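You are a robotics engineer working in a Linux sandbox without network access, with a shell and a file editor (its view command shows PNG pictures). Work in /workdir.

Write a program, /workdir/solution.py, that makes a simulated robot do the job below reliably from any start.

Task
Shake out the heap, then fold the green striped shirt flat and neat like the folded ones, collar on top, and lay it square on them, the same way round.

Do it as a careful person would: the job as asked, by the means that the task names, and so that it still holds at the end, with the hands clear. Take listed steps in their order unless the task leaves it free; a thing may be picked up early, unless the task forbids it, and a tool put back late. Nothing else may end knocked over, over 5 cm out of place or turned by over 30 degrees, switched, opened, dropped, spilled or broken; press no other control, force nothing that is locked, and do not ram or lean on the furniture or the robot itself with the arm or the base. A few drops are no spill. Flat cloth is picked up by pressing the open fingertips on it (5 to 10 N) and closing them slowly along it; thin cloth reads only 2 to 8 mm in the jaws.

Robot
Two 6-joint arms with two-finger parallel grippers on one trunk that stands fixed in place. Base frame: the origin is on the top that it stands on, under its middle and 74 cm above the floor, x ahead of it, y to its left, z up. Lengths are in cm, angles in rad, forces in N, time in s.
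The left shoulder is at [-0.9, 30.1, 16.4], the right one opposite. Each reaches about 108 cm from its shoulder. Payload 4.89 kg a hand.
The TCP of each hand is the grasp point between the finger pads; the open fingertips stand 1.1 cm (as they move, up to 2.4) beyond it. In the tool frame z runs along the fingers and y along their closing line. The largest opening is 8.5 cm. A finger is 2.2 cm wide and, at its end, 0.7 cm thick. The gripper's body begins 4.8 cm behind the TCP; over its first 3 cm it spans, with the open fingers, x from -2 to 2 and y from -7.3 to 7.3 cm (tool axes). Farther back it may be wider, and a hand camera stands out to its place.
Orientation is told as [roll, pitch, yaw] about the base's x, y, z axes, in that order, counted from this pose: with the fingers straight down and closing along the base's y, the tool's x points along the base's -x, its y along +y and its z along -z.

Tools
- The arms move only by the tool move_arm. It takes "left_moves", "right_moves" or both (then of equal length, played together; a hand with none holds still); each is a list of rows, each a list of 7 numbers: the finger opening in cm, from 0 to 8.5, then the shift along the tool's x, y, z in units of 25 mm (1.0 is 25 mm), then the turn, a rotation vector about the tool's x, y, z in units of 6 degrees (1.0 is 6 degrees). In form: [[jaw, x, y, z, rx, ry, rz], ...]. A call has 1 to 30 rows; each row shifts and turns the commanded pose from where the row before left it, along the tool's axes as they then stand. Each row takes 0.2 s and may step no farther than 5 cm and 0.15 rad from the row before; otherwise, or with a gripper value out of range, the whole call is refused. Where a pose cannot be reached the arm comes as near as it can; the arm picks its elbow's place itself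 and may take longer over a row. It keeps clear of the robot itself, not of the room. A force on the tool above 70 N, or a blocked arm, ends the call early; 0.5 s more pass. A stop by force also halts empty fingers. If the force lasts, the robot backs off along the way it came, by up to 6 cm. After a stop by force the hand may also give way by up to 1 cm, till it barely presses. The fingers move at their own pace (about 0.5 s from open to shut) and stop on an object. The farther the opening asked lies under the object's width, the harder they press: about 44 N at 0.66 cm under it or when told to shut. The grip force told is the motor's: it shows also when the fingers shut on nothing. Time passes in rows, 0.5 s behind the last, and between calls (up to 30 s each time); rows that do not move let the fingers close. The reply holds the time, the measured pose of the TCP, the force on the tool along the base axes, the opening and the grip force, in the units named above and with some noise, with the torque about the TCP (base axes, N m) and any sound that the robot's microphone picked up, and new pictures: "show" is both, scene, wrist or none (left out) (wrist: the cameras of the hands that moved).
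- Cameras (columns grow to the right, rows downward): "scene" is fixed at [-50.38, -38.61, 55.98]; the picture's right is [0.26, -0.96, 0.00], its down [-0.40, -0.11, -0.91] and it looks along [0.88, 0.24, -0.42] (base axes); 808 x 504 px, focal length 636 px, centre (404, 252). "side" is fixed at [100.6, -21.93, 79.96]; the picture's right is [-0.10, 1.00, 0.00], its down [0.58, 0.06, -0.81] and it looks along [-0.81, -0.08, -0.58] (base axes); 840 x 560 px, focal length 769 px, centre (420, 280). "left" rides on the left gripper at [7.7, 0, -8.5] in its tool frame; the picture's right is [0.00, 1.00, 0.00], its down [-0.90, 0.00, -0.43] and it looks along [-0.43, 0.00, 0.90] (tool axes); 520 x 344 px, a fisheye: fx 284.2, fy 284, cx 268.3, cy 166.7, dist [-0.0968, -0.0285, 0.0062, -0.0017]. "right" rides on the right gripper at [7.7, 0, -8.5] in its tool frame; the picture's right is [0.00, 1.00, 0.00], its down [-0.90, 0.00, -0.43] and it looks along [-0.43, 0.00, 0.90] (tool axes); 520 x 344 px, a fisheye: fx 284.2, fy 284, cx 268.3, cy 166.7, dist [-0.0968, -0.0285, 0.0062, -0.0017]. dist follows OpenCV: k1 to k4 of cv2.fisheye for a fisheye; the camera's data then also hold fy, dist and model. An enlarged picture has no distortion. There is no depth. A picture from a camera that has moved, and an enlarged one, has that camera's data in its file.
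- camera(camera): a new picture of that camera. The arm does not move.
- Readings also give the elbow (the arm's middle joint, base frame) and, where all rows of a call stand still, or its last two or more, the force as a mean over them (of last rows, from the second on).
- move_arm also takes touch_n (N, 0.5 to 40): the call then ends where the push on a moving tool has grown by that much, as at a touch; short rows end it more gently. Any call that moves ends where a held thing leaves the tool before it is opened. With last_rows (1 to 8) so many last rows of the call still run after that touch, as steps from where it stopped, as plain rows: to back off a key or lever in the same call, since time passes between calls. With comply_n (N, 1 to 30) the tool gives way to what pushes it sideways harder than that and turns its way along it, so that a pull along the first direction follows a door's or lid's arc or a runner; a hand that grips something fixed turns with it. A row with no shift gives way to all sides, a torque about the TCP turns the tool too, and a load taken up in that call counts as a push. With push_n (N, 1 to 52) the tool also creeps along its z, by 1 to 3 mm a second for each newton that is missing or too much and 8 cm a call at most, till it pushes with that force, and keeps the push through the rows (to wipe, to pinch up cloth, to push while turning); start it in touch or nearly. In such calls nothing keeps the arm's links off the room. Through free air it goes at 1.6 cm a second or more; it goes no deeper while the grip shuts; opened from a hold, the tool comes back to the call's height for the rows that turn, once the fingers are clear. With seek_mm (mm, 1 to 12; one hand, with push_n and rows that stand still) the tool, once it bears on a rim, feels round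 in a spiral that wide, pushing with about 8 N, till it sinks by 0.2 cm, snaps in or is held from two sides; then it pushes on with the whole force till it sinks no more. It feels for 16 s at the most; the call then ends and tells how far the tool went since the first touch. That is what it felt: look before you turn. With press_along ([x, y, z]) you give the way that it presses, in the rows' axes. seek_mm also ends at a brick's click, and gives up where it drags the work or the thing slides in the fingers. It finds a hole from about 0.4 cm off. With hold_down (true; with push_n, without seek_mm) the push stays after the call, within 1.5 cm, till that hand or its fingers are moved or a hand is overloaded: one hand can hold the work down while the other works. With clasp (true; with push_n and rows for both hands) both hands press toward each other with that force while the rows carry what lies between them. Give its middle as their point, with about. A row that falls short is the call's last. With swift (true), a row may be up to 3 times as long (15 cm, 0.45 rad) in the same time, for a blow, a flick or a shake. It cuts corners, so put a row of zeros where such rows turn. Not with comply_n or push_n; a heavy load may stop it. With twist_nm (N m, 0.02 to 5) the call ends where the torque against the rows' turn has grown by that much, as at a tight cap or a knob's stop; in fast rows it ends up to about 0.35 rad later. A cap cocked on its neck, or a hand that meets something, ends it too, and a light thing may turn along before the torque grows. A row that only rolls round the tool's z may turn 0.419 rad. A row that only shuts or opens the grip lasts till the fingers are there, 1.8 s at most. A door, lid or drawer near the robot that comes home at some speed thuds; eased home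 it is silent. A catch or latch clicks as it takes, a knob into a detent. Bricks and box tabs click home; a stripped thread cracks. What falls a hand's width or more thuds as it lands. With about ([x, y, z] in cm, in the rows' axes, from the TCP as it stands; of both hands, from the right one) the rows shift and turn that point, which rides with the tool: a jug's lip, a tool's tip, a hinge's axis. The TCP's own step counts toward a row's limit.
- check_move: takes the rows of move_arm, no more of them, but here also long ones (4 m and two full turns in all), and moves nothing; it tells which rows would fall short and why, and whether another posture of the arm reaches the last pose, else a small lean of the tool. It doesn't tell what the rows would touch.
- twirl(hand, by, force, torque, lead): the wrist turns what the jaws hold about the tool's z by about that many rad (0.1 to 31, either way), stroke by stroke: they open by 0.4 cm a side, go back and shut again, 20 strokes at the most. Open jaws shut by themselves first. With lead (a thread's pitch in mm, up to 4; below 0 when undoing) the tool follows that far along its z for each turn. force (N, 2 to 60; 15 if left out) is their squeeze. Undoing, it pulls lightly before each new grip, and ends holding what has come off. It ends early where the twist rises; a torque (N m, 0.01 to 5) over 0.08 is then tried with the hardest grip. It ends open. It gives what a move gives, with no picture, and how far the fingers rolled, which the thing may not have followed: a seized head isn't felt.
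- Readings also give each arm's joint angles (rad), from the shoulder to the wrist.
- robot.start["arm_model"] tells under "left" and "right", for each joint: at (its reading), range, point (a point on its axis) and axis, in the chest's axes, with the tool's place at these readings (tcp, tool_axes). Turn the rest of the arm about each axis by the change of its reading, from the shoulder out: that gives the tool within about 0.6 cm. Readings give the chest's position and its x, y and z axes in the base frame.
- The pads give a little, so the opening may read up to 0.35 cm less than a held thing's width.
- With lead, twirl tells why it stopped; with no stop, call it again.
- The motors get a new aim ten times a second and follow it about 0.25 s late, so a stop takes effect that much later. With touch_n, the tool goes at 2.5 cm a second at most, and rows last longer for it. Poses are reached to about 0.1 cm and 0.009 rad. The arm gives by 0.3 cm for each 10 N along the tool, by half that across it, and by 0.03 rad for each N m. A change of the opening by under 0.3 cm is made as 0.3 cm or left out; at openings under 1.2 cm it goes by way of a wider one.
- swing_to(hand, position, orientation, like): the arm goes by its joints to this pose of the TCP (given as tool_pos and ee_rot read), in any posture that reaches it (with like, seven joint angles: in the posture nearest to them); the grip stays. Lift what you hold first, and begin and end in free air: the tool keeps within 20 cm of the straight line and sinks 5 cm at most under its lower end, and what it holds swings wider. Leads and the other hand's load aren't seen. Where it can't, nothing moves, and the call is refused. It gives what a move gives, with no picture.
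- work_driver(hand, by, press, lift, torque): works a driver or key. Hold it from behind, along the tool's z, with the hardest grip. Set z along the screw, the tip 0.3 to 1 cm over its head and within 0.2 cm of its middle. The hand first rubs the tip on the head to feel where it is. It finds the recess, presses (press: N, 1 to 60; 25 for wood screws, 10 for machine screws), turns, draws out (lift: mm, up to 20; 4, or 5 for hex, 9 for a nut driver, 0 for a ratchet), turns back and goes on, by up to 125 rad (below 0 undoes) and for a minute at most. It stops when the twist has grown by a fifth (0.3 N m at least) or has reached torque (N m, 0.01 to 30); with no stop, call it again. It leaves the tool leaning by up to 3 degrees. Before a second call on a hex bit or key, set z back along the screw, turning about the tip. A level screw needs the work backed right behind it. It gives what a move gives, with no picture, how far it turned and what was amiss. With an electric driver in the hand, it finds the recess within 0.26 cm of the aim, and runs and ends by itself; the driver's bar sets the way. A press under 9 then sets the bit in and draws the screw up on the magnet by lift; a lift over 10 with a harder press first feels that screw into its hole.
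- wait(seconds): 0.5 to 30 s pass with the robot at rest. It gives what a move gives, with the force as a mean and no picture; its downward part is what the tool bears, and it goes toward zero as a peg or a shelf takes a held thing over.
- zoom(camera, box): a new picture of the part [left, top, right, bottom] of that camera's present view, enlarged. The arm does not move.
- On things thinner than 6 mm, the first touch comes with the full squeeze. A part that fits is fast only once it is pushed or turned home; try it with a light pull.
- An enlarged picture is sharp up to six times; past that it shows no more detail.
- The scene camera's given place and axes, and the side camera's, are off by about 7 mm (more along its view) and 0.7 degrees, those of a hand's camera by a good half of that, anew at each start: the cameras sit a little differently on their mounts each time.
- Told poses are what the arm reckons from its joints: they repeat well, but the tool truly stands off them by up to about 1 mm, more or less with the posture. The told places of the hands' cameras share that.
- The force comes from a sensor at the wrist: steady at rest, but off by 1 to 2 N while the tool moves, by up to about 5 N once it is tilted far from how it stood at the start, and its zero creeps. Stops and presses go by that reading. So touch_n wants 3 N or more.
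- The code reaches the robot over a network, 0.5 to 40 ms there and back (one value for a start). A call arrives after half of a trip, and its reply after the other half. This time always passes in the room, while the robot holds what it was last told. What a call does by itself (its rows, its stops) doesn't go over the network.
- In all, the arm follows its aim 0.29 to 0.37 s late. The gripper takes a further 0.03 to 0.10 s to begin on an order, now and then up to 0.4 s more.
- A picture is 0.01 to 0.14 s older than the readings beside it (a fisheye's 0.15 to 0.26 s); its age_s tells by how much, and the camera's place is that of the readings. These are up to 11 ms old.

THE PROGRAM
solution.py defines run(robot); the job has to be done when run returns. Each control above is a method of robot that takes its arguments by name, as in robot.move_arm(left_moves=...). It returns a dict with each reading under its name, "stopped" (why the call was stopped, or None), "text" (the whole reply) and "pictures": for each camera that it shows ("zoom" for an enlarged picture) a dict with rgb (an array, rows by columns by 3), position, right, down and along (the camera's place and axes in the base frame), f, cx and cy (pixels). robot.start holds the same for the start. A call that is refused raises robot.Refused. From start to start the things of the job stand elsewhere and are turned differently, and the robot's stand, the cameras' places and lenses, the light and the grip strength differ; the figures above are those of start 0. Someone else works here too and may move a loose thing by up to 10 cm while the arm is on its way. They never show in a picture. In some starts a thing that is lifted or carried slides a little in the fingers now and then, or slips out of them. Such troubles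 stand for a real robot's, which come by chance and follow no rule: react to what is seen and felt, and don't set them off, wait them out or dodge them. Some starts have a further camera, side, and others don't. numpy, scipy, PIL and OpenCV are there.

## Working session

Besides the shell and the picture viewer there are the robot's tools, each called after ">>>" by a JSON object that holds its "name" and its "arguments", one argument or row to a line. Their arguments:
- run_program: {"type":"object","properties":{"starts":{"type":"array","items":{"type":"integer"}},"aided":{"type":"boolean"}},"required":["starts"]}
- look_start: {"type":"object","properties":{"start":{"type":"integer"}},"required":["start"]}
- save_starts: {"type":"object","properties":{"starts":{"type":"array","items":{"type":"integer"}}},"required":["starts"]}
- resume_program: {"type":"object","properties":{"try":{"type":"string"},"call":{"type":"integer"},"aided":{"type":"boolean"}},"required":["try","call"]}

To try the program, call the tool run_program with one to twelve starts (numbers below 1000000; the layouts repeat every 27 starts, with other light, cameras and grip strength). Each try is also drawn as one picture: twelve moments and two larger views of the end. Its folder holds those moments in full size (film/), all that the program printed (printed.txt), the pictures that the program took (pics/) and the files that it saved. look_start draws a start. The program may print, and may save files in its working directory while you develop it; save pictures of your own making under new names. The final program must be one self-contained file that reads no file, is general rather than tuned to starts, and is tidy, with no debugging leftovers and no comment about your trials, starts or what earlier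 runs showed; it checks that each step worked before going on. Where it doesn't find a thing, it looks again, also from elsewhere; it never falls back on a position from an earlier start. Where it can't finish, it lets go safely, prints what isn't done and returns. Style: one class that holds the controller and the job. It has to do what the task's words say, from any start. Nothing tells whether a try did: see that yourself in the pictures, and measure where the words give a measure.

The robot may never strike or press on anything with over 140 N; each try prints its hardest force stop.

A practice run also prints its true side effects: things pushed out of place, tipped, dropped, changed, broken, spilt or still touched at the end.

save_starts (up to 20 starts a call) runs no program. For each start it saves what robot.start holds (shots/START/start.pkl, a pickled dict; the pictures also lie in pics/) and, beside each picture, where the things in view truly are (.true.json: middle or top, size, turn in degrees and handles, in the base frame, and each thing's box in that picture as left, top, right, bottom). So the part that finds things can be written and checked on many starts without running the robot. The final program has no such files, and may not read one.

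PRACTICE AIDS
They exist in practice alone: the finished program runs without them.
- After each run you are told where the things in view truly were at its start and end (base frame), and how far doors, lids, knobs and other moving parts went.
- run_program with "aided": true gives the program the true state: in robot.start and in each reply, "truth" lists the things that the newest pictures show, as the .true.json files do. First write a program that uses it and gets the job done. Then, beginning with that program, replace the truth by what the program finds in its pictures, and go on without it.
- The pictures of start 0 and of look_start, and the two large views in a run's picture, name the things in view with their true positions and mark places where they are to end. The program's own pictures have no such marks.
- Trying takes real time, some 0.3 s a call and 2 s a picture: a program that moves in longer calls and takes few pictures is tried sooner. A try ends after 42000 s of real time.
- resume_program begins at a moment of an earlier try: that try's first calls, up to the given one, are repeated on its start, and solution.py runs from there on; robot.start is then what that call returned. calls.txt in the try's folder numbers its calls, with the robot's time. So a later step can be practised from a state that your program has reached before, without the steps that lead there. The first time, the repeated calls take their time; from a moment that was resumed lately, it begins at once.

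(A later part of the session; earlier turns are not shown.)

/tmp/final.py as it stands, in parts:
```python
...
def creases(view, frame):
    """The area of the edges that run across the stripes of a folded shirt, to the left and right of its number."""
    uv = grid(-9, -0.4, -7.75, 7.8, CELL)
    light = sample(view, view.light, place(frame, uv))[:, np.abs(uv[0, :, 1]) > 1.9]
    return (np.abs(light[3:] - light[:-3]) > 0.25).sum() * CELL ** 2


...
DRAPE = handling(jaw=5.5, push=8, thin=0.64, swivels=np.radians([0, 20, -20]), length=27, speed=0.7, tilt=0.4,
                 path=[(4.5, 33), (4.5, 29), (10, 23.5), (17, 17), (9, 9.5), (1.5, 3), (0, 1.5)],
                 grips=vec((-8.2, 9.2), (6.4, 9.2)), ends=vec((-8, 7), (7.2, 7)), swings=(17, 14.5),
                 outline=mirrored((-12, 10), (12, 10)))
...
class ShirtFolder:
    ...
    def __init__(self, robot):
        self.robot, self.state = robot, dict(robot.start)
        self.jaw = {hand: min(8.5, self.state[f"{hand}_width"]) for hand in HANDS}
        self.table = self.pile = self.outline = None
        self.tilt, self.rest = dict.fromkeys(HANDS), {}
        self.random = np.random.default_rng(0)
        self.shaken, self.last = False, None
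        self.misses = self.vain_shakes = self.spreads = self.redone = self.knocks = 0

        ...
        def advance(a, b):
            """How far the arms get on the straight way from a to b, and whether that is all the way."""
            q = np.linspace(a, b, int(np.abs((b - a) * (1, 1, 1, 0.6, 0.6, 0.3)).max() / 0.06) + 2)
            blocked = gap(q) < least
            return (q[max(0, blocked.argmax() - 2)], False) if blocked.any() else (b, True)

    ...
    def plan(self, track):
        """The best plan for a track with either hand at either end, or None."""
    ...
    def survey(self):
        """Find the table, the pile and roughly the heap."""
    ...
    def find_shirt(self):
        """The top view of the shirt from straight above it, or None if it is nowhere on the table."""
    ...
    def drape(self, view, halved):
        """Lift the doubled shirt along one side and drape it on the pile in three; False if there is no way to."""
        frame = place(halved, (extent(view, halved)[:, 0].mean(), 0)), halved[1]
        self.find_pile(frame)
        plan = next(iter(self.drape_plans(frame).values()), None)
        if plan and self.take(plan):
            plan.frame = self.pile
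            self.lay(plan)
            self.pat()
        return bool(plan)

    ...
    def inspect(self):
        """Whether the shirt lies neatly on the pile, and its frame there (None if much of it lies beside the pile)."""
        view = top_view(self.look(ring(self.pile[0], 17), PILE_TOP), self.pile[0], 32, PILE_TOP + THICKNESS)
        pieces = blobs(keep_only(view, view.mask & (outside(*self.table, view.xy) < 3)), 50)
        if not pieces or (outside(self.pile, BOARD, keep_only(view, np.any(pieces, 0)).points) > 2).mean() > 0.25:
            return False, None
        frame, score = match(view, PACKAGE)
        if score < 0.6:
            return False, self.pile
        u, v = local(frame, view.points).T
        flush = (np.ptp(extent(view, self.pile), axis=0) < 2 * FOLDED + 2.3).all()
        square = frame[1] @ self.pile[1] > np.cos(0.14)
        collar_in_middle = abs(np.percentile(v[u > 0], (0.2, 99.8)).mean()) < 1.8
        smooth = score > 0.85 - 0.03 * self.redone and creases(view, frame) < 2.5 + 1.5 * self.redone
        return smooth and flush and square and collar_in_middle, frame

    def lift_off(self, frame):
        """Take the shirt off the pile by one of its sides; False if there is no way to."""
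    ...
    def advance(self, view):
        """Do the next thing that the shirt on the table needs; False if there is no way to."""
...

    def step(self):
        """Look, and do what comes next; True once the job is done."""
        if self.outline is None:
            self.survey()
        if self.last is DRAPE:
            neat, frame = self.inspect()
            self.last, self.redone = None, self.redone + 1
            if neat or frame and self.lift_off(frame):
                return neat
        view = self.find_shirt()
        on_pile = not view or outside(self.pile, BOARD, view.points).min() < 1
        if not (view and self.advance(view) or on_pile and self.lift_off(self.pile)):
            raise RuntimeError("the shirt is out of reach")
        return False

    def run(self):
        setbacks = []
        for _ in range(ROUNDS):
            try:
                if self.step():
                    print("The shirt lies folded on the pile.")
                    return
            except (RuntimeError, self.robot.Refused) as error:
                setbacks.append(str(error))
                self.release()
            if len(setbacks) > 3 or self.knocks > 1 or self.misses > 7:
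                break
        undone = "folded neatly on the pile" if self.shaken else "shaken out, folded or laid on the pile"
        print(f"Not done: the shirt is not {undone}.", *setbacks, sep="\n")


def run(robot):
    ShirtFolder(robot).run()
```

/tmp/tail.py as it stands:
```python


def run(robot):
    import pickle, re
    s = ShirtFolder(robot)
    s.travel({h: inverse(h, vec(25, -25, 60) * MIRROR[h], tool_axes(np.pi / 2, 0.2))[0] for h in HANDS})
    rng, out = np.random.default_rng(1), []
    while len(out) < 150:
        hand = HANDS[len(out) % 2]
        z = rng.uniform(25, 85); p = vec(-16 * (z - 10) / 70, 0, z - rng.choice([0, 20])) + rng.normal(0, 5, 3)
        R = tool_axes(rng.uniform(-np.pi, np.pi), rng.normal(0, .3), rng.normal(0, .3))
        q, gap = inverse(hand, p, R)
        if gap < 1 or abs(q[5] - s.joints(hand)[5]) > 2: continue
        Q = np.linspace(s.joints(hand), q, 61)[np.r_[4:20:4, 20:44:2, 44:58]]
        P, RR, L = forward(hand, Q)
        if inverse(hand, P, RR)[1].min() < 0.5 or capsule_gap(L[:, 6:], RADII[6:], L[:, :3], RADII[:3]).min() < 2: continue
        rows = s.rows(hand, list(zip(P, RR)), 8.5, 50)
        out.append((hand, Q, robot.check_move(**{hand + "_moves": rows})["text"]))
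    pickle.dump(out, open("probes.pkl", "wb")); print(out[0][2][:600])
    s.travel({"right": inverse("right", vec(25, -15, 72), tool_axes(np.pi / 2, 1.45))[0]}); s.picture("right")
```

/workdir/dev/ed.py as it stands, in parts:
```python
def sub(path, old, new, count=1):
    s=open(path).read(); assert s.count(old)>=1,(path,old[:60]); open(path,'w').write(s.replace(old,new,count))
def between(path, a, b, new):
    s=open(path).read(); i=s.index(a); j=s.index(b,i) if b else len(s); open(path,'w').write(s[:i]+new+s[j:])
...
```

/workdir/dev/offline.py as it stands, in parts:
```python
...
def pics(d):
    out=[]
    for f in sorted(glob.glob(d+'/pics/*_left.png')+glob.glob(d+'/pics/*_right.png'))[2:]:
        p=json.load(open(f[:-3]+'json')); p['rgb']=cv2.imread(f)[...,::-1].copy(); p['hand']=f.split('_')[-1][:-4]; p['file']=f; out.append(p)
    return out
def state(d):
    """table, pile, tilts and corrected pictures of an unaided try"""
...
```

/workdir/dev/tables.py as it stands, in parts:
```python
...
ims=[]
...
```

```bash
cd /workdir; cat src/b_vision.py
```

```text
# The shirt: u runs from the hem to the collar, v across. Frames of folded shirts stand in their middle.
LENGTH, AREA, HALF_FOLD = 42.8, 1500.0, 21.2
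STRIPE_FROM, STRIPE_TO, STRIPE_PITCH, STRIPE_WIDTH = 3.6, 33.4, 5.93, 3.2
FOLDED, BOARD, PILE_TOP, THICKNESS = vec(11.2, 9.1), vec(13.5, 11.3), 5.0, 2.3
CELL, FINGER_ROW = 0.25, 210


def grid(u0, u1, v0, v1, step):
    return np.stack(np.meshgrid(np.arange(u0, u1, step), np.arange(v0, v1, step), indexing="ij"), -1)


def front_print(u, v):
    """1 where the shirt's front is white, -1 where it is green, 0 on the number."""
    stripe = (np.abs(np.abs(v) % STRIPE_PITCH - STRIPE_PITCH / 2) < STRIPE_WIDTH / 2) & (np.abs(v) < 2 * STRIPE_PITCH)
    white = stripe & (u > STRIPE_FROM) & (u < STRIPE_TO)
    return np.where((np.abs(v) < 1.4) & (np.abs(u - 25.5) < 3.8), 0.5, 2.0 * white - 1)


def pattern(uv, **layers):
    """Sample points with a weight for each layer of a top view; a perfect match scores 1."""
    total = sum(np.abs(w).sum() for w in layers.values())
    return SimpleNamespace(uv=uv.reshape(-1, 2), layers={k: w.ravel() / total for k, w in layers.items()})


def front_pattern(start):
    """The shirt spread out face up, from this far above its hem on."""
    uv = grid(max(start - 4, 0) + 1.25, 40.5, -19.75, 20, 0.5)
    u, v = uv[..., 0], np.abs(uv[..., 1])
    inside = np.where(v < 7, 1, 0.5 * ((v < 15) & (u < 36))) * (u > start + 1)
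    around = (v > 17) & (u < 22) | (u < start - 1)
    return pattern(uv, tone=front_print(u, v) * inside, cloth=-0.5 * around)


def hem_pattern():
    uv = grid(-3.75, 12, -19.75, 20, 0.5)
    u, v = uv[..., 0], np.abs(uv[..., 1])
    inside, around = (u > 0.8) & (v < 14.8), (u < -0.8) | (v > 17)
    return pattern(uv, cloth=inside * np.where((u < 4) | (v > 11.5), 1, 0.1) - 1.0 * around,
                   tone=-1.0 * (inside & (u < 2.5)))


def folded_pattern():
    uv = grid(-13.75, 14, -11.75, 12, 0.5)
    u, v = uv[..., 0], uv[..., 1]
    inside, around = (np.abs(u + 1) < 9.5) & (np.abs(v) < 8.3), (np.abs(uv) > FOLDED + 0.9).any(-1)
    return pattern(uv, tone=front_print(u + STRIPE_TO - 1.0, v) * inside, cloth=-1.0 * around)


FLAT, HALVED, HEM, PACKAGE = front_pattern(0), front_pattern(HALF_FOLD - 0.6), hem_pattern(), folded_pattern()


def project(picture, points):
    d = points - np.asarray(picture["position"])
    x, y, z = (d @ np.asarray(picture[k]) for k in ("right", "down", "along"))
    r = np.hypot(x, y) + 1e-9
    angle = np.arctan2(r, z)
    if picture.get("model") == "fisheye":
        radius = angle * np.polyval([*picture["dist"][::-1], 1], angle ** 2)
    else:
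        radius = np.tan(np.minimum(angle, 1.2))
    scale = np.where(angle < 1.2, radius, 99) / r
    return picture["cx"] + picture["f"] * x * scale, picture["cy"] + picture.get("fy", picture["f"]) * y * scale


def tilted(picture, tilt):
    """The picture with its camera turned about its own right and down axes."""
    names = ("right", "down", "along")
    axes = np.array([picture[name] for name in names])
    return {**picture, **dict(zip(names, Rotation.from_rotvec(tilt @ axes[:2]).apply(axes)))}


def mount_error(pictures, points):
    """The tilt at which two pictures from one place, turned against each other, show the same cloth at these points."""
    rows = np.array([project(picture, points)[1] for picture in pictures])
    points = points[((rows > 10) & (rows < FINGER_ROW)).all(0)]
    colours = [np.moveaxis(np.log(picture["rgb"] + 3.0), -1, 0) for picture in pictures]
    greens = [ndimage.gaussian_filter(np.clip(4 * (g - np.maximum(r, b)) - 0.3, 0, 1), 1.5) for r, g, b in colours]

    def shown(tilt):
        return [ndimage.map_coordinates(green, project(tilted(picture, tilt), points)[::-1], order=1, mode="nearest")
                for picture, green in zip(pictures, greens)]

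    tilt = optimize.minimize(lambda tilt: np.abs(np.subtract(*shown(tilt))).sum() + 1e4 * tilt @ tilt, np.zeros(2),
                             method="Nelder-Mead", options=dict(initial_simplex=0.01 * np.eye(3, 2), xatol=2e-4)).x
    first, second = shown(tilt)
    trusted = first.sum() > 250 and np.abs(first - second).sum() < 0.15 * first.sum() and np.linalg.norm(tilt) < 0.04
    return tilt if trusted else None


def top_view(picture, centre, half, z, cell=CELL):
    """The picture drawn on the level plane at height z and sorted by colour."""
    xy = centre + grid(-half, half, -half, half, cell)
    u, v = project(picture, at(xy, z))
    rgb = cv2.remap(cv2.GaussianBlur(picture["rgb"], (0, 0), 0.7), u.astype(np.float32), v.astype(np.float32),
                    cv2.INTER_LINEAR)
    r, g, b = np.moveaxis(np.log(rgb + 3.0), -1, 0)
    green = ndimage.binary_opening((g - r > 0.22) & (g > b), iterations=int(0.3 / cell) + 1)
    # The green tells how bright and how warm the light is, and so what white looks like in it.
    level, cast = np.median([g[green], (r - b)[green]], 1) if green.any() else (np.inf, 0)
    white = (np.abs(r - b - cast - 0.33) < 0.29) & (g > level - 0.1)
    white &= ~green & (ndimage.distance_transform_edt(~green) * cell < 4)
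    if white.any():
        white &= r - b < np.median((r - b)[white]) + 0.17
    view = SimpleNamespace(xy=xy, cell=cell, z=z, eye=np.asarray(picture["position"], float), warmth=r - b, light=r,
                           green=green, white=white)
    return keep_only(view, ndimage.binary_fill_holes(ndimage.binary_opening(green | white, iterations=2)))


def keep_only(view, mask):
    view.mask, view.points = mask, view.xy[mask]
    view.cloth = 2.0 * mask - 1
    view.tone = (1.0 * view.white - view.green) * mask
    return view


def area(view):
    return len(view.points) * view.cell ** 2


def seen_at(view, z):
    """Where the view's lines of sight cross another height."""
    return view.eye[:2] + (view.xy - view.eye[:2]) * (view.eye[2] - z) / (view.eye[2] - view.z)


def blobs(view, least):
    """Connected pieces of cloth with at least so much green in them, the largest first."""
    labels, n = ndimage.label(view.mask)
    area = np.bincount(labels[view.green & view.mask], minlength=n + 1) * view.cell ** 2
    return [labels == k for k in np.argsort(-area) if k and area[k] >= least]


def sample(view, layer, xy):
    return ndimage.map_coordinates(layer, np.moveaxis((xy - view.xy[0, 0]) / view.cell, -1, 0), order=1, mode="nearest")


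def agreement(view, shape, frame):
    xy = place(frame, shape.uv)
    return sum(sample(view, getattr(view, name), xy) @ w for name, w in shape.layers.items())


def match(view, shape):
    """The frame in which a pattern fits the view best, and its score."""
    skip = int(round(0.5 / view.cell))
    maps = {name: getattr(view, name)[::skip, ::skip].astype(np.float32) for name in shape.layers}
    middle = shape.uv.mean(0)
    reach = int(np.linalg.norm(shape.uv - middle, axis=1).max() * 2) + 2
    found = []
    for angle in np.radians(np.arange(0, 360, 5)):
        cells = np.round(2 * place((0, heading(angle)), shape.uv - middle)).astype(int) + reach
        score = 0
        for name, w in shape.layers.items():
            kernel = np.zeros((2 * reach + 1,) * 2, np.float32)
            np.add.at(kernel, tuple(cells.T), w)
            score = score + cv2.filter2D(maps[name], -1, kernel, borderType=cv2.BORDER_REPLICATE)
        i, j = np.unravel_index(score.argmax(), score.shape)
        found.append((score[i, j], *view.xy[i * skip, j * skip], 20 * angle))

    def frame(x):
        return place((x[:2], heading(x[2] / 20)), -middle), heading(x[2] / 20)

    x = np.array(max(found)[1:])
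    best = optimize.minimize(lambda x: -agreement(view, shape, frame(x)), x, method="Nelder-Mead",
                             options=dict(initial_simplex=x + np.vstack([np.zeros(3), 0.6 * np.eye(3)]), xatol=0.03))
    return frame(best.x), -best.fun


def extent(view, frame):
    """The lowest and the highest u and v of the cloth."""
    return np.percentile(local(frame, view.points), (0.2, 99.8), axis=0)


def face(view, frame):
    """-1 if the shirt shows its plain back above the hem, else 1."""
    return -1 if sample(view, view.tone + 0.6 * view.mask, place(frame, grid(5, 12, -11, 11, 0.5))).sum() < 0 else 1


def creases(view, frame):
    """The area of the edges that run across the stripes of a folded shirt, to the left and right of its number."""
    uv = grid(-9, -0.4, -7.75, 7.8, CELL)
    light = sample(view, view.light, place(frame, uv))[:, np.abs(uv[0, :, 1]) > 1.9]
    return (np.abs(light[3:] - light[:-3]) > 0.25).sum() * CELL ** 2


def farthest_tips(points):
    """Pairs of far apart corners of an outline, the farthest first."""
    hull = cv2.convexHull(points.astype(np.float32))[:, 0].astype(float)
    pairs = []
    for pair in sorted(itertools.combinations(hull, 2), key=lambda p: -np.linalg.norm(p[0] - p[1])):
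        pair = np.array(pair)
        if all(min(np.abs(pair - p).max(), np.abs(pair[::-1] - p).max()) > 6 for p in pairs):
            pairs.append(pair)
    return pairs[:8]


def sleeve_tips(view, frame):
    """The ends of the sleeves; with the front up and the collar ahead, the first one lies on the left."""
    u, v = local(frame, view.points).T
    return view.points[[np.argmax(side * v - 0.3 * np.abs(u - 29)) for side in (1, -1)[::face(view, frame)]]]


def inside_tips(points, tips, depth):
    """Points this far in from tips of the cloth, in the middle of the cloth there."""
    middles = [points[np.linalg.norm(points - tip, axis=1) < 2 * depth].mean(0) for tip in tips]
    return tips + depth * unit(middles - tips)


def tiled(view):
    """Where the view shows the floor, which differs from the table by its net of dark joints."""
    def grown(mask, reach):
        return ndimage.distance_transform_edt(~mask) * view.cell < reach

    lines = ndimage.grey_closing(view.light, 5) - view.light > 0.06
    lines &= ~grown((view.warmth < 0.15) | (view.light < 3.3), 1.5) & ~grown(view.green, 7)
    labels = ndimage.label(lines, np.ones((3, 3)))[0]
    return ~grown(~grown(lines & (np.bincount(labels.ravel())[labels] > 25), 7), 7)


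def fit_table(views):
    """The rectangle that best covers the wood around the robot: its frame, with the wall on its left, and half sizes."""
    xy, floor = views[0].xy, np.any([tiled(view) for view in views], 0)
    vote, pale = -0.002 - 0.3 * floor, 0
    for view in views:
        seen = (view.light > 3.5) & ~floor
        wood = np.median(view.warmth[seen & (view.warmth > 0.35) & (np.linalg.norm(xy - (20, 0), axis=-1) < 30)])
        vote += (seen & (view.warmth > 0.35)) * np.clip(0.35 - np.abs(view.warmth - wood), -0.1, 0.1)
        pale += seen & (view.warmth < 0.4 * wood)
    edges, best = np.arange(-130, 131), (-np.inf,)
    for angle in np.radians(np.arange(0, 90, 1.0)):
        u, v = local((0, heading(angle)), xy).reshape(-1, 2).T
        cells = np.ravel_multi_index((np.floor([u, v]) - edges[0]).astype(int), (260, 260), mode="clip")
        votes = np.bincount(cells, vote.ravel(), 260 ** 2).reshape(260, 260)
        box = np.array([[110, 150], [110, 150]])
        for k in (0, 1) * 4:
            total = np.r_[0, np.moveaxis(votes, k, 0)[:, slice(*box[1 - k])].sum(1).cumsum()]
            box[k] = total[:126].argmin(), 135 + total[135:].argmax()
        score = total[box[1, 1]] - total[box[1, 0]]
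        if score > best[0]:
            best = score, place((0, heading(angle)), edges[box].mean(1)), heading(angle), np.diff(box).ravel() / 2
    _, centre, axis, half = best
    axis, half = axis if half[0] > half[1] else left_of(axis), np.sort(half)[::-1]
    u, v = np.moveaxis(local((centre, axis), xy), -1, 0)
    beyond = np.sign(v) * ((np.abs(u) < half[0]) & (np.abs(np.abs(v) - half[1] - 12) < 9))
    global MARGIN; MARGIN = ((2 * floor - pale) * beyond).sum() / 4
    return (centre, -axis if ((2 * floor - pale) * beyond).sum() > 0 else axis), half
```

```bash
cd /workdir; cat src/a_geometry.py src/c_tracks.py
```

```text
"""Shake out a striped shirt, fold it and lay it on the pile of folded ones.

Both hands lift the shirt by two tips of the heap, shake it and lay it down. They take it again by the hem and spread it
face up, then across its middle and lay it down doubled. Last they pinch it along one side, drape it on the pile so that
both sides end up underneath, and pat it flat. A look from above after every step decides what comes next.
Lengths are in cm, angles in rad.
"""
import contextlib
import itertools
from types import SimpleNamespace

import cv2
import numpy as np
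from scipy import ndimage, optimize
from scipy.spatial.transform import Rotation

# The robot. The left arm is the mirror image of the right one.
HANDS = ("left", "right")
UP = np.array([0.0, 0.0, 1.0])
TOOL_DOWN = np.diag([-1.0, 1.0, -1.0])
MIRROR = {"left": np.array([1.0, -1.0, 1.0]), "right": np.ones(3)}
BASE = np.array([6.0, -42.0, 16.39])
UPPER_ARM, FOREARM, WRIST_SIDE, WRIST_LINK, TOOL_LENGTH, ARM_SIDE = 42.5, 39.2, 12.7, 10.0, 24.2, 13.4
JOINT_LOW = np.array([-2.9, -1.6, 0.33, -1.08, 0.3, -2.97])
JOINT_HIGH = np.array([2.9, 1.9, 2.8, 4.7, 2.84, 2.97])
CAMERA, MIDDLE = np.array([7.7, 0.0, -8.5]), np.array([30.0, 0.0])
# The right hand's place and lean for a view of the table ahead of the robot and behind it.
SURVEYS = (((40, -22, 52), 0.44), ((32, -22, 58), 0.88))
# Capsules: base, shoulder, upper arm, elbow, forearm, three wrist links, camera, knuckles, fingers.
RADII = np.array([9.5, 9.0, 8.0, 8.0, 5.0, 4.7, 4.7, 4.5, 2.7, 2.3, 1.9])
MARGINS = np.array([0.5, 0.5, 0.5, 0.5, 1.2, 1.2, 0.5, 0, 0, 0, 2.5])
# How far the axes of the capsules, from the elbow to the knuckles, keep from the table and from the pile.
OFF_TABLE, OFF_PILE = np.array([9, 5.5, 5, 5, 4.5, 2.3, 1.5]), np.array([10, 7, 6.5, 6.5, 5, 2.7, 2])
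# The post between the arms: foot, plate, mast and head.
POST = np.array([[[0, 0, 0], [0, 0, 4]], [[-9, 0, 10], [8, 0, 10]], [[0, 0, 10], [-16, 0, 80]],
                 [[-15, 0, 86], [-17, 0, 95]]], float)
POST_RADII = np.array([5.0, 3.0, 3.0, 9.0])


def vec(*a):
    return np.array(a, float)


def dot(a, b):
    return (a * b).sum(-1)


def unit(a):
    return a / (np.linalg.norm(a, axis=-1, keepdims=True) + 1e-9)


def heading(angle):
    return np.stack([np.cos(angle), np.sin(angle)], -1)


def bearing(d):
    return np.arctan2(d[..., 1], d[..., 0])


def wrap(angle):
    return (angle + np.pi) % (2 * np.pi) - np.pi


def at(xy, z):
    xy = np.asarray(xy, float)[..., :2]
    return np.concatenate([xy, np.broadcast_to(np.asarray(z, float)[..., None], xy.shape[:-1] + (1,))], -1)


def turned(v, axis, angle):
    c, s = np.cos(angle)[..., None], np.sin(angle)[..., None]
    return v * c + np.cross(axis, v) * s + axis * dot(axis, v)[..., None] * (1 - c)


def tip_reach(jaw):
    """How far the fingertips stand beyond the TCP at this opening."""
    return 2.4 - 5.7 * (1 - np.sqrt(1 - ((np.asarray(jaw) / 2 - 0.52) / 5.7) ** 2))


def tool_axes(azimuth, lean=0.0, roll=0.0, flip=1.0):
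    """Fingers down and closing along the azimuth; lean tilts about the closing line, roll moves the wrist along it."""
    azimuth, lean, roll, flip = np.broadcast_arrays(*(np.asarray(a, float) for a in (azimuth, lean, roll, flip)))
    y = at(heading(azimuth), 0.0)
    ridge = np.cross(UP, y)
    z = turned(turned(-UP + 0 * y, y, lean), ridge, roll)
    y = turned(y, ridge, roll) * flip[..., None]
    return np.stack([np.cross(y, z), y, z], -1)


def inverse(hand, p, R):
    """Joint angles (elbow up) for TCP poses, and how far each pose is inside the arm's range."""
    m = MIRROR[hand]
    p, tx, tz = np.broadcast_arrays(p * m, R[..., 0] * m, R[..., 2] * m)
    w3 = p - TOOL_LENGTH * tz - BASE
    r = np.hypot(w3[..., 0], w3[..., 1])
    q1 = wrap(bearing(w3) - np.arcsin(np.clip(ARM_SIDE / r, -1, 1)))
    f = at(heading(q1), 0.0)
    side = np.cross(UP, f)
    pitch = np.arctan2(-dot(tz, f), -tz[..., 2])
    e = np.cos(pitch)[..., None] * f - np.sin(pitch)[..., None] * UP
    w1 = w3 - WRIST_LINK * e
    a, b = dot(w1, f), w1[..., 2]
    c3 = (a * a + b * b - UPPER_ARM ** 2 - FOREARM ** 2) / (2 * UPPER_ARM * FOREARM)
    q3 = np.arccos(np.clip(c3, -1, 1))
    q2 = np.arctan2(a, b) - np.arctan2(FOREARM * np.sin(q3), UPPER_ARM + FOREARM * np.cos(q3))
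    q5 = np.arccos(np.clip(dot(tz, side), -1, 1))
    q6 = np.arctan2(dot(tx, np.cross(e, tz)), -dot(tx, e))
    q = np.stack([q1, q2, q3, q2 + q3 - pitch, q5, q6], -1)
    room = np.minimum(30 * np.minimum(q - JOINT_LOW, JOINT_HIGH - q).min(-1), r - ARM_SIDE - 2.5)
    return q, room


def forward(hand, q):
    """TCP position, tool axes and the end points of the capsules around the links."""
    q2, q3, q4, q5, q6 = (q[..., i:i + 1] for i in range(1, 6))
    f = at(heading(q[..., 0]), 0.0)
    side = np.cross(UP, f)
    b = BASE + 0 * f
    elbow = b + UPPER_ARM * (np.sin(q2) * f + np.cos(q2) * UP)
    w1 = elbow + FOREARM * (np.sin(q2 + q3) * f + np.cos(q2 + q3) * UP) + (ARM_SIDE - WRIST_SIDE) * side
    pitch = q2 + q3 - q4
    e = np.cos(pitch) * f - np.sin(pitch) * UP
    w2 = w1 + WRIST_SIDE * side
    w3 = w2 + WRIST_LINK * e
    tz = -(np.sin(pitch) * f + np.cos(pitch) * UP) * np.sin(q5) + side * np.cos(q5)
    tx = -e * np.cos(q6) + np.cross(e, tz) * np.sin(q6)
    ty = np.cross(tz, tx)
    p = w3 + TOOL_LENGTH * tz
    ends = [(b - 14 * UP, b + UP), (b, b + 14.5 * side), (b + 13.8 * side, elbow + 13.8 * side),
            (elbow + 14.5 * side, elbow + side), (elbow + 0.7 * side, w1), (w1 - 1.5 * side, w2),
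            (w2 - 1.5 * e, w3), (w3 - 1.5 * tz, p - 11 * tz), (p - 9 * tz + 7 * tx, p - 10 * tz - 5 * tx),
            (p - 6.3 * tz - 5.1 * ty, p - 6.3 * tz + 5.1 * ty), (p - 5 * tz, p + tz)]
    m = MIRROR[hand]
    tx, tz = tx * m, tz * m
    return p * m, np.stack([tx, np.cross(tz, tx), tz], -1), np.stack([np.stack(c, -2) for c in ends], -3) * m


def capsule_gap(a, ra, b, rb):
    """Smallest gap between two sets of capsules (..., n, 2, 3)."""
    a, b = a[..., :, None, :, :].astype(np.float32), b[..., None, :, :, :].astype(np.float32)
    mul = lambda x, y: np.einsum("...i,...i->...", x, y)
    u, v, w = a[..., 1, :] - a[..., 0, :], b[..., 1, :] - b[..., 0, :], a[..., 0, :] - b[..., 0, :]
    uu, uv, vv, uw, vw = mul(u, u), mul(u, v), mul(v, v), mul(u, w), mul(v, w)
    s = np.clip((uv * vw - vv * uw) / (uu * vv - uv * uv + 1e-2), 0, 1)
    t = np.clip((uv * s + vw) / (vv + 1e-6), 0, 1)
    s = np.clip((uv * t - uw) / (uu + 1e-6), 0, 1)
    d = w + s[..., None] * u - t[..., None] * v
    return (np.sqrt(mul(d, d)) - ra[:, None] - rb).min((-1, -2))


def self_gap(links):
    """Gap of one arm to its own shoulder and to the post."""
    return np.minimum(capsule_gap(links[..., 6:, :, :], (RADII + MARGINS / 3)[6:], links[..., :3, :, :], RADII[:3]),
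                      capsule_gap(links[..., 3:, :, :], RADII[3:], POST, POST_RADII))


def mutual_gap(a, b):
    return capsule_gap(a, RADII + MARGINS, b, RADII + MARGINS)


def left_of(d):
    return np.stack([-d[..., 1], d[..., 0]], -1)


def place(frame, uv):
    """Points given along and across a frame (origin, axis), in the base frame."""
    uv = np.asarray(uv, float)
    return frame[0] + uv[..., :1] * frame[1] + uv[..., 1:] * left_of(frame[1])


def local(frame, xy):
    d = xy[..., :2] - frame[0]
    return np.stack([dot(d, frame[1]), dot(d, left_of(frame[1]))], -1)


def mirrored(*uv):
    return np.array([(u, side * v) for u, v in uv for side in (1, -1)], float)


def outside(frame, half, xy):
    """How far points lie outside a rectangle; below zero inside it."""
    return (np.abs(local(frame, xy)) - half).max(-1)


def excess(x):
    return np.clip(x, 0, None)


def ring(centre, radius):
    return centre + radius * heading(np.arange(6) * np.pi / 3)


# The ways to handle the shirt.
#   jaw, push: the opening and the force of the pinch      thin: the least that the shut jaws should hold
#   closing: the jaws' direction against the line between the hands      swivels: other directions that will do
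#   length: what hangs below the hands      speed: cm a row      outline: where the shirt lies afterwards
#   path: how far short of their ends and how high the hands are as they lay it down
#   gather: the share by which the hands come together at the end      stiff: the cost of twisting the held cloth
#   tilt: how far the wrists lean ahead at the end      firm: how much that matters
#   swings: how far back the hands go on that path, with room and without
def handling(**values):
    usual = dict(push=6, thin=0, closing=np.pi / 2, swivels=np.radians([0, 45, -45, 90]), length=0, gather=0, tilt=0,
                 firm=1.5, stiff=1)
    return SimpleNamespace(**{**usual, **values})


DRAG = handling(jaw=6.5, speed=2.5, outline=mirrored((-12, 12), (12, 12)))
SHAKE = handling(jaw=3.5, length=29, speed=4.6, gather=0.22, tilt=0.26, firm=0.3, stiff=0,
                 path=[(35, 45), (35, 35), (24, 27), (9, 11), (2, 4.5), (0, 2.5)],
                 span=39, inset=2.0, laid=(27, 33), outline=mirrored((12, 21), (-15, 17)))
SPREAD = handling(jaw=3.0, closing=0.0, swivels=np.radians([0, 30, -30]), length=41, speed=4.3, tilt=0.2, stiff=0,
                  path=[(46, 50), (46, 42), (16.5, 12.5), (1.5, 3), (0, 1.5)],
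                  side=13.2, inset=1.0, outline=mirrored((-22, 17), (12, 25), (22, 10)))
HALVE = handling(jaw=3.5, swivels=np.radians([0, 20, -20]), length=21, speed=3.6, tilt=0.4,
                 path=[(31, 27), (31, 22.5), (20, 17), (9, 10.3), (4.3, 6), (1.5, 3), (0, 1.5)],
                 side=12.0, inset=1.3, outline=mirrored((-12, 17), (3, 23), (12, 10)))
DRAPE = handling(jaw=5.5, push=8, thin=0.64, swivels=np.radians([0, 20, -20]), length=27, speed=0.7, tilt=0.4,
                 path=[(4.5, 33), (4.5, 29), (10, 23.5), (17, 17), (9, 9.5), (1.5, 3), (0, 1.5)],
                 grips=vec((-8.2, 9.2), (6.4, 9.2)), ends=vec((-8, 7), (7.2, 7)), swings=(17, 14.5),
                 outline=mirrored((-12, 10), (12, 10)))
PAT = handling(jaw=0.5, firm=0, stiff=0, corners=vec((-8.5, 7), (6, 7), (6, -7), (-8.5, -7)))

# The tilts (lean, roll) that a hand may take along a track, and the cost of what cannot be done.
TILTS = np.radians([(a, b) for a in range(-60, 61, 15) for b in range(-60, 61, 15) if np.hypot(a, b) < 62])
CAN_PINCH = (TILTS[:, 1] == 0) & (np.abs(TILTS[:, 0]) < 0.6)
PINCH_COST = 16 * TILTS[:, 0] ** 4
TILT_CHANGE = ((TILTS[:, None] - TILTS) ** 2).sum(-1)
AWKWARD, BARRED = 3.5, 1e3
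ELBOW_ROOM, ELBOW_SWING, OVERHANG = 17.0, 25.0, 10.0
MAST = vec(-5, 0)
ROUNDS = 30


def crowding(gap):
    return 0.05 * np.clip(3 - gap, 0, 3) ** 2 + (gap < 0) * (BARRED - 30 * gap)


def hand_track(style, grips, floor, keys, turns, onward, hang=0):
    """Fingertip points of the hands: above the grips, on them, through the keys and away."""
    points, angles, hang_key = [at(grips, floor + 10), at(grips, floor)], [0.0, 0.0], 1
    ahead = np.sin(style.tilt) * onward
    for i, (key, turn) in enumerate(zip([*keys, keys[-1] + 8 * UP], [*turns, turns[-1]])):
        n = int(np.linalg.norm(key - points[-1], axis=-1).max() / 14) + 2
        points += list(np.linspace(points[-1], key, n)[1:])
        angles += list(np.linspace(angles[-1], turn, n)[1:])
        if i == hang:
            hang_key = len(points) - 1
    points = np.array(points)
    wrist, weight = np.zeros((len(points), 2)), np.full(len(points), 0.25)
    wrist[-4:], weight[1], weight[-2] = ahead, 2.5, style.firm
    azimuth = bearing(grips[-1] - grips[0]) + style.closing + np.array(angles)
    return SimpleNamespace(style=style, points=points, azimuth=azimuth, wrist=wrist, weight=weight, hang=hang_key)


def pinch_track(style, grips, floor=0.3):
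    return hand_track(style, grips, floor, [at(grips, floor + 6)], [0.0], np.zeros(2))


def lay_track(style, grips, floor, ends, onward, base=0.0, slack=0.0, bulge=0.0, swing=np.inf):
    """Lift the cloth, take it round the mast and lay it out behind the hands as they sink onward to the ends."""
    back, top = style.path[0][0], base + style.path[0][1]
    start = ends - back * onward
    here, there = grips.mean(0) - MAST, start.mean(0) - MAST
    turn = wrap(bearing(ends[-1] - ends[0]) - bearing(grips[-1] - grips[0]))
    first = bearing(grips[-1] - grips[0])
    if abs(turn) > 2.4 and np.sin(first + turn / 2) * (np.sin(first) + np.sin(first + turn)) < 0:
        turn -= 2 * np.pi * np.sign(turn)
    f = np.linspace(0, 1, int(max(np.linalg.norm(there - here) / 12, abs(turn) / 0.45)) + 2)[:, None]
    radius = (1 - f) * np.linalg.norm(here) + f * np.linalg.norm(there) + bulge * np.sin(np.pi * f)
    middle = MAST + radius * heading((1 - f) * bearing(here) + f * bearing(there))[:, 0]
    span = (1 - f) * np.linalg.norm(grips[-1] - grips[0]) + f * (np.linalg.norm(ends[-1] - ends[0]) - slack)
    half = span / 2 * heading(first + f * turn)[:, 0]
    keys = [at(grips, floor + 5), *at(np.stack([middle - half, middle + half], 1), top)]
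    turns, hang = [0.0, *(f[:, 0] * turn)], len(keys) - 1
    sinking = [(min(b, swing), z) for b, z in style.path[0 if slack else 1:]]
    inward = style.gather * (ends.mean(0) - ends)
    keys += [at(ends - b * onward + np.interp(z, (2.5, 14), (1, 0)) * inward, base + z) for b, z in sinking]
    return hand_track(style, grips, floor, keys, turns + [turn] * len(sinking), onward, hang)


def effort(*pairs):
    """A rough cost of reaching pairs of points in turn, each hand keeping to its own end of the pairs."""
    costs = []
    for order in (1, -1):
        cost = 0
        for pair in pairs:
            pair = pair[..., ::order, :]
            r = np.linalg.norm(pair - [(BASE * MIRROR[hand])[:2] for hand in HANDS], axis=-1)
            cost = cost + (excess(27 - r) ** 2 / 64 + excess(r - 76) ** 2 / 80 + excess(8 - pair[..., 0]) / 12).sum(-1)
            cost = cost + 4 * excess(0.3 - unit(pair[..., 0, :] - pair[..., 1, :])[..., 1]) ** 2
        costs.append(cost)
    return np.minimum(*costs)


def cheapest(choices, other=None):
    """The cheapest run of tilts through a hand's choices, clear of the other arm's links if they are given."""
    cost = choices.cost
    if other is not None:
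        cost, open_ = cost.copy(), np.nonzero(cost < BARRED)
        cost[open_] += 0.5 * crowding(mutual_gap(choices.links[open_], other[open_[1]]))
    total, came_from = cost[:, 0], []
    for n in range(1, cost.shape[1]):
        onward = total[:, None] + choices.step[:, n - 1]
        came_from.append(onward.argmin(-1))
        total = onward.min(-1) + cost[:, n]
    layer, last = np.unravel_index(total.argmin(), total.shape)
    tilts = [last]
    for before in came_from[::-1]:
        tilts.insert(0, before[layer, tilts[0]])
    n = np.arange(len(tilts))
    own = choices.cost[layer, n, tilts].sum() + choices.step[layer, n[:-1], tilts[1:], tilts[:-1]].sum()
    return SimpleNamespace(cost=own, total=total.min(), layer=choices.layers[layer],
                           **{name: getattr(choices, name)[layer, n, tilts] for name in ("p", "R", "q", "links")})
```

```bash
cd /workdir; cat dev/tabtest.py; echo ------; cat dev/tables.py; echo ------; cat dev/offline.py; echo -----; cat dev/seq.py; echo ----; cat dev/log_tail.py; echo ----; cat dev/v11.py | head -40; cat dev/mockall.sh
```

```text
import sys,glob,os; sys.path.insert(0,'/workdir/dev')
from offline import *
import multiprocessing as mp
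LAY=json.load(open('/workdir/dev/layouts.json'))
AUG=int(sys.argv[1])
def aug(p,rng):
    im=p['rgb'].astype(np.float32); c=rng.uniform(-.1,.1); im*=np.exp(rng.uniform(-.35,.25)+np.array([c,rng.uniform(-.04,.04),-c]))
    im=cv2.GaussianBlur(im,(0,0),rng.uniform(.1,.9))+rng.normal(0,rng.uniform(0,3.5),im.shape); return {**p,'rgb':np.clip(im,0,255).astype(np.uint8)}
def one(d):
    n=int(d.split('start')[-1]); P=pics(d)[:2]; rng=np.random.default_rng(n+1000*AUG)
    if AUG: P=[aug(p,rng) for p in P]
    fr,half=S.fit_table([S.top_view(p,S.MIDDLE,90,0,.5) for p in P]); w=S.left_of(fr[1])
    return n,np.degrees(S.bearing(w)),[fr[0]@a+h for a,h in ((w,half[1]),(-w,half[1]),(fr[1],half[0]),(-fr[1],half[0]))],w@LAY[str(n%27)]['wall'],abs(getattr(S,'MARGIN',0))
D=sorted(sum([glob.glob(f'/workdir/runs/{r}_start*') for r in ('026','038','041','042','043','044')+tuple(sys.argv[2:])],[]),key=lambda d:int(d.split('start')[-1])%27)
R=mp.Pool(2).map(one,D)
if not AUG:
    ref={l:np.median([[r[1] if abs(r[1])<170 else r[1]%360,*r[2]] for r in R if r[0]%27==l],0).tolist() for l in range(27)}; json.dump(ref,open('/workdir/dev/tabref.json','w'))
    for l in range(27): print(l,' | '.join(f"{r[1]:.0f} {np.round(r[2]).astype(int)} m{r[4]:.0f}" for r in R if r[0]%27==l).replace('  ',' '))
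else:
    ref=json.load(open('/workdir/dev/tabref.json'))
    for r in R:
        e=np.array([r[1],*r[2]])-ref[str(r[0]%27)]; e[0]=(e[0]+180)%360-180
        if abs(e[0])>2.5 or e[1:].max()>3 or e[1:].min()<-6 or r[4]<300: print(r[0],r[0]%27,e.round(),round(r[4]))
------
import sys,glob; sys.path.insert(0,'/workdir/dev')
from offline import *
LAY=json.load(open('/workdir/dev/layouts.json'))
ims=[]
for d in sys.argv[2:]:
    d='/workdir/runs/'+d; n=int(d.split('start')[-1]); P=pics(d)[:2]; views=[S.top_view(p,S.MIDDLE,90,0,.5) for p in P]
    fr,half=S.fit_table(views); L=LAY[str(n%27)]; T=((np.array(L['table'][0]),np.array(L['table'][1])),np.array(L['table'][2]))
    cs=S.place(fr,half*[(1,1),(1,-1),(-1,-1),(-1,1)]); ct=S.place(T[0],T[1]*[(1,1),(1,-1),(-1,-1),(-1,1)])
    print(d[-12:],fr[0].round(),half,'worst out %.0f'%S.outside(*T,cs).max(),'wall',np.round(S.left_of(fr[1])@L['wall'],1))
    row=[]
    for p,v in zip(P,views):
        g=np.arange(90,-90,-.5); xy=S.MIDDLE+np.stack(np.meshgrid(g,g,indexing='ij'),-1); u,w=S.project(p,S.at(xy,0)); im=cv2.remap(p['rgb'],u.astype('f'),w.astype('f'),1)[...,::-1].copy()
        Q=lambda q:np.stack([(90-(q[:,1]-S.MIDDLE[1]))*2,(90-(q[:,0]-S.MIDDLE[0]))*2],-1).astype(np.int32)
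        cv2.polylines(im,[Q(cs)],True,(0,0,255),1); cv2.polylines(im,[Q(ct)],True,(255,255,0),1); cv2.putText(im,str(n),(3,14),0,.5,(0,255,255),1); row.append(im)
    ims.append(np.hstack(row))
if len(ims)%2: ims.append(0*ims[0])
cv2.imwrite(sys.argv[1],np.vstack([np.hstack(ims[i:i+2]) for i in range(0,min(8,len(ims)),2)]),[1,88])
------
import sys,glob,json,pickle; sys.path.insert(0,'/workdir')
import numpy as np, cv2
import importlib.util
spec=importlib.util.spec_from_file_location('S','/tmp/final.py'); S=importlib.util.module_from_spec(spec); spec.loader.exec_module(S)
def pics(d):
    out=[]
    for f in sorted(glob.glob(d+'/pics/*_left.png')+glob.glob(d+'/pics/*_right.png'))[2:]:
        p=json.load(open(f[:-3]+'json')); p['rgb']=cv2.imread(f)[...,::-1].copy(); p['hand']=f.split('_')[-1][:-4]; p['file']=f; out.append(p)
    return out
def state(d):
    """table, pile, tilts and corrected pictures of an unaided try"""
    P=pics(d); views=[S.top_view(p,S.MIDDLE,90,0,.5) for p in P[:2]]
    s=object.__new__(S.ShirtFolder); s.table=S.fit_table(views)
    s.pile=max((S.match(S.top_view(p,S.vec(25,0),55,S.PILE_TOP,.5),S.PACKAGE) for p in P[:2]),key=lambda f:f[1])[0]
    tilt={}; out=[]
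    for a,b in zip(P[2:],P[3:]):
        if a['hand']==b['hand'] and a['hand'] not in tilt and np.linalg.norm(np.subtract(a['position'],b['position']))<1:
            tilt[a['hand']]=S.mount_error([a,b],S.at(np.array(a['position'][:2])+S.grid(-30,30,-30,30,.4),0).reshape(-1,3))
    P=[S.tilted(p,tilt[p['hand']]) if tilt.get(p['hand']) is not None else p for p in P]
    return s,P,tilt
if __name__=='__main__':
    s,P,tilt=state(sys.argv[1]); print(tilt,[p['file'][-12:] for p in P])
    v=s.shirt_in(P[-3]); h,sc=S.match(v,S.HALVED); frame=S.place(h,(S.extent(v,h)[:,0].mean(),0)),h[1]
    view=S.top_view(P[-2],s.pile[0],36,S.PILE_TOP); S.keep_only(view,view.mask&(S.outside(frame,S.vec(12,20),S.seen_at(view,1.0))>0)); pile,ps=S.match(view,S.PACKAGE)
    r=lambda a:np.round(a,3).tolist()
    print(sc,ps); print('STATE=',dict(table=[r(s.table[0][0]),r(s.table[0][1]),r(s.table[1])],pile=[r(pile[0]),r(pile[1])],frame=[r(frame[0]),r(frame[1])]))
-----
import sys; sys.path.insert(0,'/workdir/dev')
from offline import *
# seq.py out run_start ...: every look of an unaided try as a top view, with scores
rows=[]; N=7; Z=250
for r in sys.argv[2:]:
    s,P,tilt=state('/workdir/runs/'+r); ims=[]; print(r,{k:v is not None and (1000*v).round() for k,v in tilt.items()})
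    for p,q in zip(P[2:],P[3:]+[None]):
        if q and q['hand']==p['hand'] and np.linalg.norm(np.subtract(q['position'],p['position']))<.5 and int(q['file'][-12:].split('_')[0][-2:])-int(p['file'][-12:].split('_')[0][-2:]) in range(6): continue
        v=s.shirt_in(p); near=np.linalg.norm(np.array(p['position'][:2])-s.pile[0])<3; txt=''
        c=s.pile[0] if near or v is None else (v.points.min(0)+v.points.max(0))/2; R=17 if near else 33
        g=np.linspace(R,-R,Z); xy=c+np.stack(np.meshgrid(g,g,indexing='ij'),-1); u,w=S.project(p,S.at(xy,6.5 if near else .5)); im=cv2.remap(p['rgb'],u.astype('f'),w.astype('f'),cv2.INTER_CUBIC)[...,::-1].copy()
        if v is not None and not near: txt='F%.2f H%.2f hem%.2f'%tuple(S.match(v,k)[1] for k in (S.FLAT,S.HALVED,S.HEM))
        if near:
            w=S.top_view(p,s.pile[0],32,7.3); S.keep_only(w,np.any(S.blobs(w,50),0)&(S.outside(s.pile,S.BOARD,w.xy)<3)); f,sc=S.match(w,S.PACKAGE); txt='P%.2f cr%.1f'%(sc,S.creases(w,f))
        cv2.putText(im,r[-3:]+' '+p['file'].split('/')[-1][:5],(3,14),0,.45,(0,255,255),1); cv2.putText(im,txt,(3,Z-6),0,.5,(255,255,255),1); ims.append(im)
    while len(ims)%N: ims.append(0*ims[0])
    rows+=[np.hstack(ims[i:i+N]) for i in range(0,len(ims),N)]
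cv2.imwrite(sys.argv[1],np.vstack(rows),[1,88])
----


import json, os, pickle, time, traceback


class Dev(ShirtFolder):
    t0, shots, label = time.time(), 0, 'survey'

    def note(s, tag, full=False):
        l = s.state
        t = next((t for t in l.get('truth') or [] if t['name'].startswith('green')), None)
        hands = [f"{h[0]}:{np.round(s.pose(h)[0], 1)} w={l[h + '_width']} g={l[h + '_grasp_force']:.0f} F={np.round(l[h + '_contact_force']).astype(int)}" for h in HANDS] if full else []
        with open('log.txt', 'a') as f:
            print(f"[{tag}] t={l['time_s']:.0f} r={time.time() - s.t0:.0f}", *hands, f"| own {t['own_corners']} neck {t['neck']} open {t['lies_open']} top {t['top_z']}" if t else '', file=f)

    def follow(s, *a, **k):
        ok = super().follow(*a, **k)
        if not ok: s.note('SHORT ' + str(s.state['stopped'])[:110] + ' ' + str(s.state.get('text'))[-0:0], True)
        return ok

    def picture(s, hand):
        s.eye = hand; s.raw = getattr(s, 'raw', [])[-1:] + [super().picture(hand)]
        return s.raw[-1]

    def look(s, points, z=0.0):
        s.spot, old = (points.min(0) + points.max(0)) / 2, dict(s.tilt)
        p = super().look(points, z); hand = s.eye
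        r = s.robot.zoom(camera=hand, box=[268 - 165, 0, 268 + 165, 330]); s.state['truth'] = r.get('truth'); zoom = r['pictures']['zoom']
        if old[hand] is None: s.note(f"tilt {hand} {None if s.tilt[hand] is None else (1000 * s.tilt[hand]).round(1)}")
        if s.tilt[hand] is not None: zoom = {**zoom, **{k: Rotation.from_rotvec(s.tilt[hand] @ np.array([s.raw[-1]['right'], s.raw[-1]['down']])).apply(zoom[k]) for k in ('right', 'down', 'along')}}
        s.shots += 1; pickle.dump({**zoom, 'fish': p, 'pile': s.pile, 'table': s.table, 'spot': s.spot, 'raw': s.raw if old[hand] is None else None, 'z': z}, open(f'{s.shots:02d}_{s.label}.pkl', 'wb')); s.note('look ' + s.label)
        return p

    def snap(s):
        r = s.robot.camera(camera='side' if 'side' in s.robot.start['pictures'] else 'scene'); s.state['truth'] = r.get('truth')

    def pinch(s, plan):
        s.label = next(k for k, v in globals().items() if v is plan.track.style).lower()
        s.note(f"{s.label} cost {plan.cost:.1f} " + ' '.join(f"{h} sw{np.degrees(w.layer[0]):.0f} " + '/'.join(str(np.degrees(np.arcsin(-w.R[i][:2, 2] @ np.array([left_of(d), d]).T)).round().astype(int)) for i in (1, -2) for d in [heading(plan.track.azimuth[i])]) for h, w in plan.ways.items()))
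        ok = super().pinch(plan); s.note(f'shut {ok}', True); return ok

    def send(s, rows, **k):
        super().send(rows, **k)
        if k.get('push_n') or k.get('touch_n'): s.note('push' if k.get('push_n') else 'touch', True)

    def lay(s, plan, first=None):
        s.snap(); s.note('hang', True)
        if s.label == 'drape' and globals().get('STOPS'):
            first = plan.track.hang + 1
            for k in STOPS:
                s.carry(plan, range(first, plan.track.hang + k + 1), step=DRAPE.speed); first = plan.track.hang + k + 1; s.snap(); s.note(f'key {k}', True)
        super().lay(plan, first); s.snap(); s.note('free')

    def let_go(s, plan, key=-1):
        s.note('laid', True); super().let_go(plan, key)

    def find_pile(s, shirt=None):
        old, s.label = s.label, 'pile'; super().find_pile(shirt); s.label = old
        s.note(f'pile {s.pile[0].round(1)} {np.degrees(bearing(s.pile[1])):.1f}')

    def release(s):
        s.note('RELEASE ' + traceback.format_exc()[-200:].replace('\n', ' '), True); super().release()

    def inspect(s):
        r = super().inspect(); s.note(f'inspect {r[0]} {r[1] and local(s.pile, r[1][0]).round(1)}')
        json.dump(s.state.get('truth'), open(f'truth{s.shots:02d}.json', 'w'))
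        if not r[0] and globals().get('NO_REDO'): return True, r[1]
        if r[0] and getattr(DRAPE, 'redo', 0):
            DRAPE.redo -= 1; return False, r[1]
        return r

    def descend(s, plan, jaw, rise):
        ok = super().descend(plan, jaw, rise)
        if plan.track.style is PAT: s.snap(); s.note(f'patting {local(s.pile, plan.track.points[1])[0].round()} cost {plan.cost:.1f}', True)
        return ok

    def find_shirt(s):
        v = super().find_shirt()
        if s.last and v:
            M = {k: match(v, P) for k, P in (('flat', FLAT), ('halved', HALVED))}; k = max(M, key=lambda k: M[k][1]); uv = local(M[k][0], v.points)
            prof = [np.percentile(uv[np.abs(uv[:, 0] - u) < 1.5, 1], [0, 100]).round(1).tolist() if (np.abs(uv[:, 0] - u) < 1.5).any() else None for u in (3, 23, 35)]
            s.note(f'seen {k} {M["flat"][1]:.2f}/{M["halved"][1]:.2f} area {area(v):.0f} {prof if M[k][1] > .6 else ""} u {np.percentile(uv[:, 0], [.2, 99.8]).round(1)}')
        return v


def run(robot):
    for k, v in VARIANTS.get(int(os.getcwd().split('start')[-1].split('_')[0]), {}).items(): setattr(globals()[k.split('.')[0]], k.split('.')[1], v)
    s = Dev(robot)
    if globals().get('RESUME'):
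        t, p, o = RESUME; s.table = (vec(*t[0]), vec(*t[1])), vec(*t[2]); s.pile = vec(*p[0]), vec(*p[1]); s.outline = ring(vec(*o), 20)
        s.shaken, s.last = True, globals()[RESUME_LAST]
    try: s.run()
    except Exception:
        if 'mock' in os.getcwd(): raise
        print(traceback.format_exc()[-500:])
----


ROUNDS=10
VARIANTS={}
cd /workdir; cat dev/v0.py dev/log_tail.py > /tmp/tail0.py; TAIL=/tmp/tail0.py TB=${TB:-200} OMP_NUM_THREADS=1 python dev/sim.py "$@" | grep -v "^The shirt lies" | tail -${TL:-60}; bash dev/costs.sh "$@"; grep -H -E "RELEASE|inspect False" $(for n in "$@"; do echo /tmp/mock_start$n/log.txt; done) | cut -c1-400 | head
```

```bash
cd /workdir; cat > /tmp/e.py <<'EOF'
exec(open('dev/ed.py').read())
sub(B,"    global MARGIN; MARGIN = ((2 * floor - pale) * beyond).sum() / 4\n","")
sub(B,'"""The rectangle that best covers the wood around the robot: its frame, with the wall on its left, and half sizes."""','"""The rectangle that best covers the wood around the robot: its frame (the wall on its left) and half sizes."""')
between(D,"    def step(self):","    def run(self):",'''    def step(self):
        """Look, and do what comes next; True once the job is done."""
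        if self.outline is None:
            self.survey()
        if self.last is DRAPE:
            neat, frame = self.inspect()
            if neat or frame and self.lift_off(frame):
                return neat
        view = self.find_shirt()
        if not (view and self.advance(view) or self.last is DRAPE and self.lift_off(self.pile)):
            raise RuntimeError("the shirt is out of reach" if view else "the shirt is not to be seen on the table")
        return False

''')
sub(D,"self.spreads = self.redone = self.knocks = 0","self.spreads = self.drapes = self.knocks = 0")
sub(D,"            plan.frame = self.pile\n","            plan.frame, self.drapes = self.pile, self.drapes + 1\n")
sub(D,"smooth = score > 0.85 - 0.03 * self.redone and creases(view, frame) < 2.5 + 1.5 * self.redone","smooth = score > 0.88 - 0.03 * self.drapes and creases(view, frame) < 1 + 1.5 * self.drapes")
# dev tools: 4 survey pictures from run 047 on
s=open('dev/offline.py').read()
s=s.replace("def state(d):","def NS(d): return 4 if int(d.split('/')[-1][:3])>=47 else 2\ndef state(d):").replace("P[:2]","P[:NS(d)]").replace("zip(P[2:],P[3:])","zip(P[NS(d):],P[NS(d)+1:])")
open('dev/offline.py','w').write(s)
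s=open('dev/seq.py').read(); s=s.replace("zip(P[2:],P[3:]+[None])","zip(P[NS(r):],P[NS(r)+1:]+[None])"); open('dev/seq.py','w').write(s)
s=open('dev/tabtest.py').read(); s=s.replace("pics(d)[:2]","pics(d)[:NS(d)]").replace("('026','038','041','042','043','044')+tuple(sys.argv[2:])","sys.argv[2:]").replace(" or r[4]<300","").replace(" m{r[4]:.0f}"," w{r[3]:.1f}"); open('dev/tabtest.py','w').write(s)
s=open('dev/tables.py').read(); s=s.replace("pics(d)[:2]","pics(d)[:NS(d)]"); s=s.replace("if len(ims)%2: ims.append(0*ims[0])\ncv2.imwrite(sys.argv[1],np.vstack([np.hstack(ims[i:i+2]) for i in range(0,min(8,len(ims)),2)]),[1,88])","cv2.imwrite(sys.argv[1],np.vstack(ims[:4]),[1,88])"); open('dev/tables.py','w').write(s)
EOF
python /tmp/e.py; grep -n redone src/*.py dev/log_tail.py; OUT=/tmp/final.py bash dev/build.sh; python -m pyflakes /tmp/final.py; awk 'length>120' /tmp/final.py
printf '\n\ndef run(robot):\n    s = ShirtFolder(robot)\n    s.survey()\n    print(s.table[0][0].round(), s.table[1], s.pile[0].round(1))\n' > /tmp/tail.py; bash dev/build.sh /tmp/tail.py; tail -8 solution.py
```

```text
def run(robot):
    ShirtFolder(robot).run()


def run(robot):
    s = ShirtFolder(robot)
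    s.survey()
    print(s.table[0][0].round(), s.table[1], s.pile[0].round(1))
python3.13: No module named pyflakes
```

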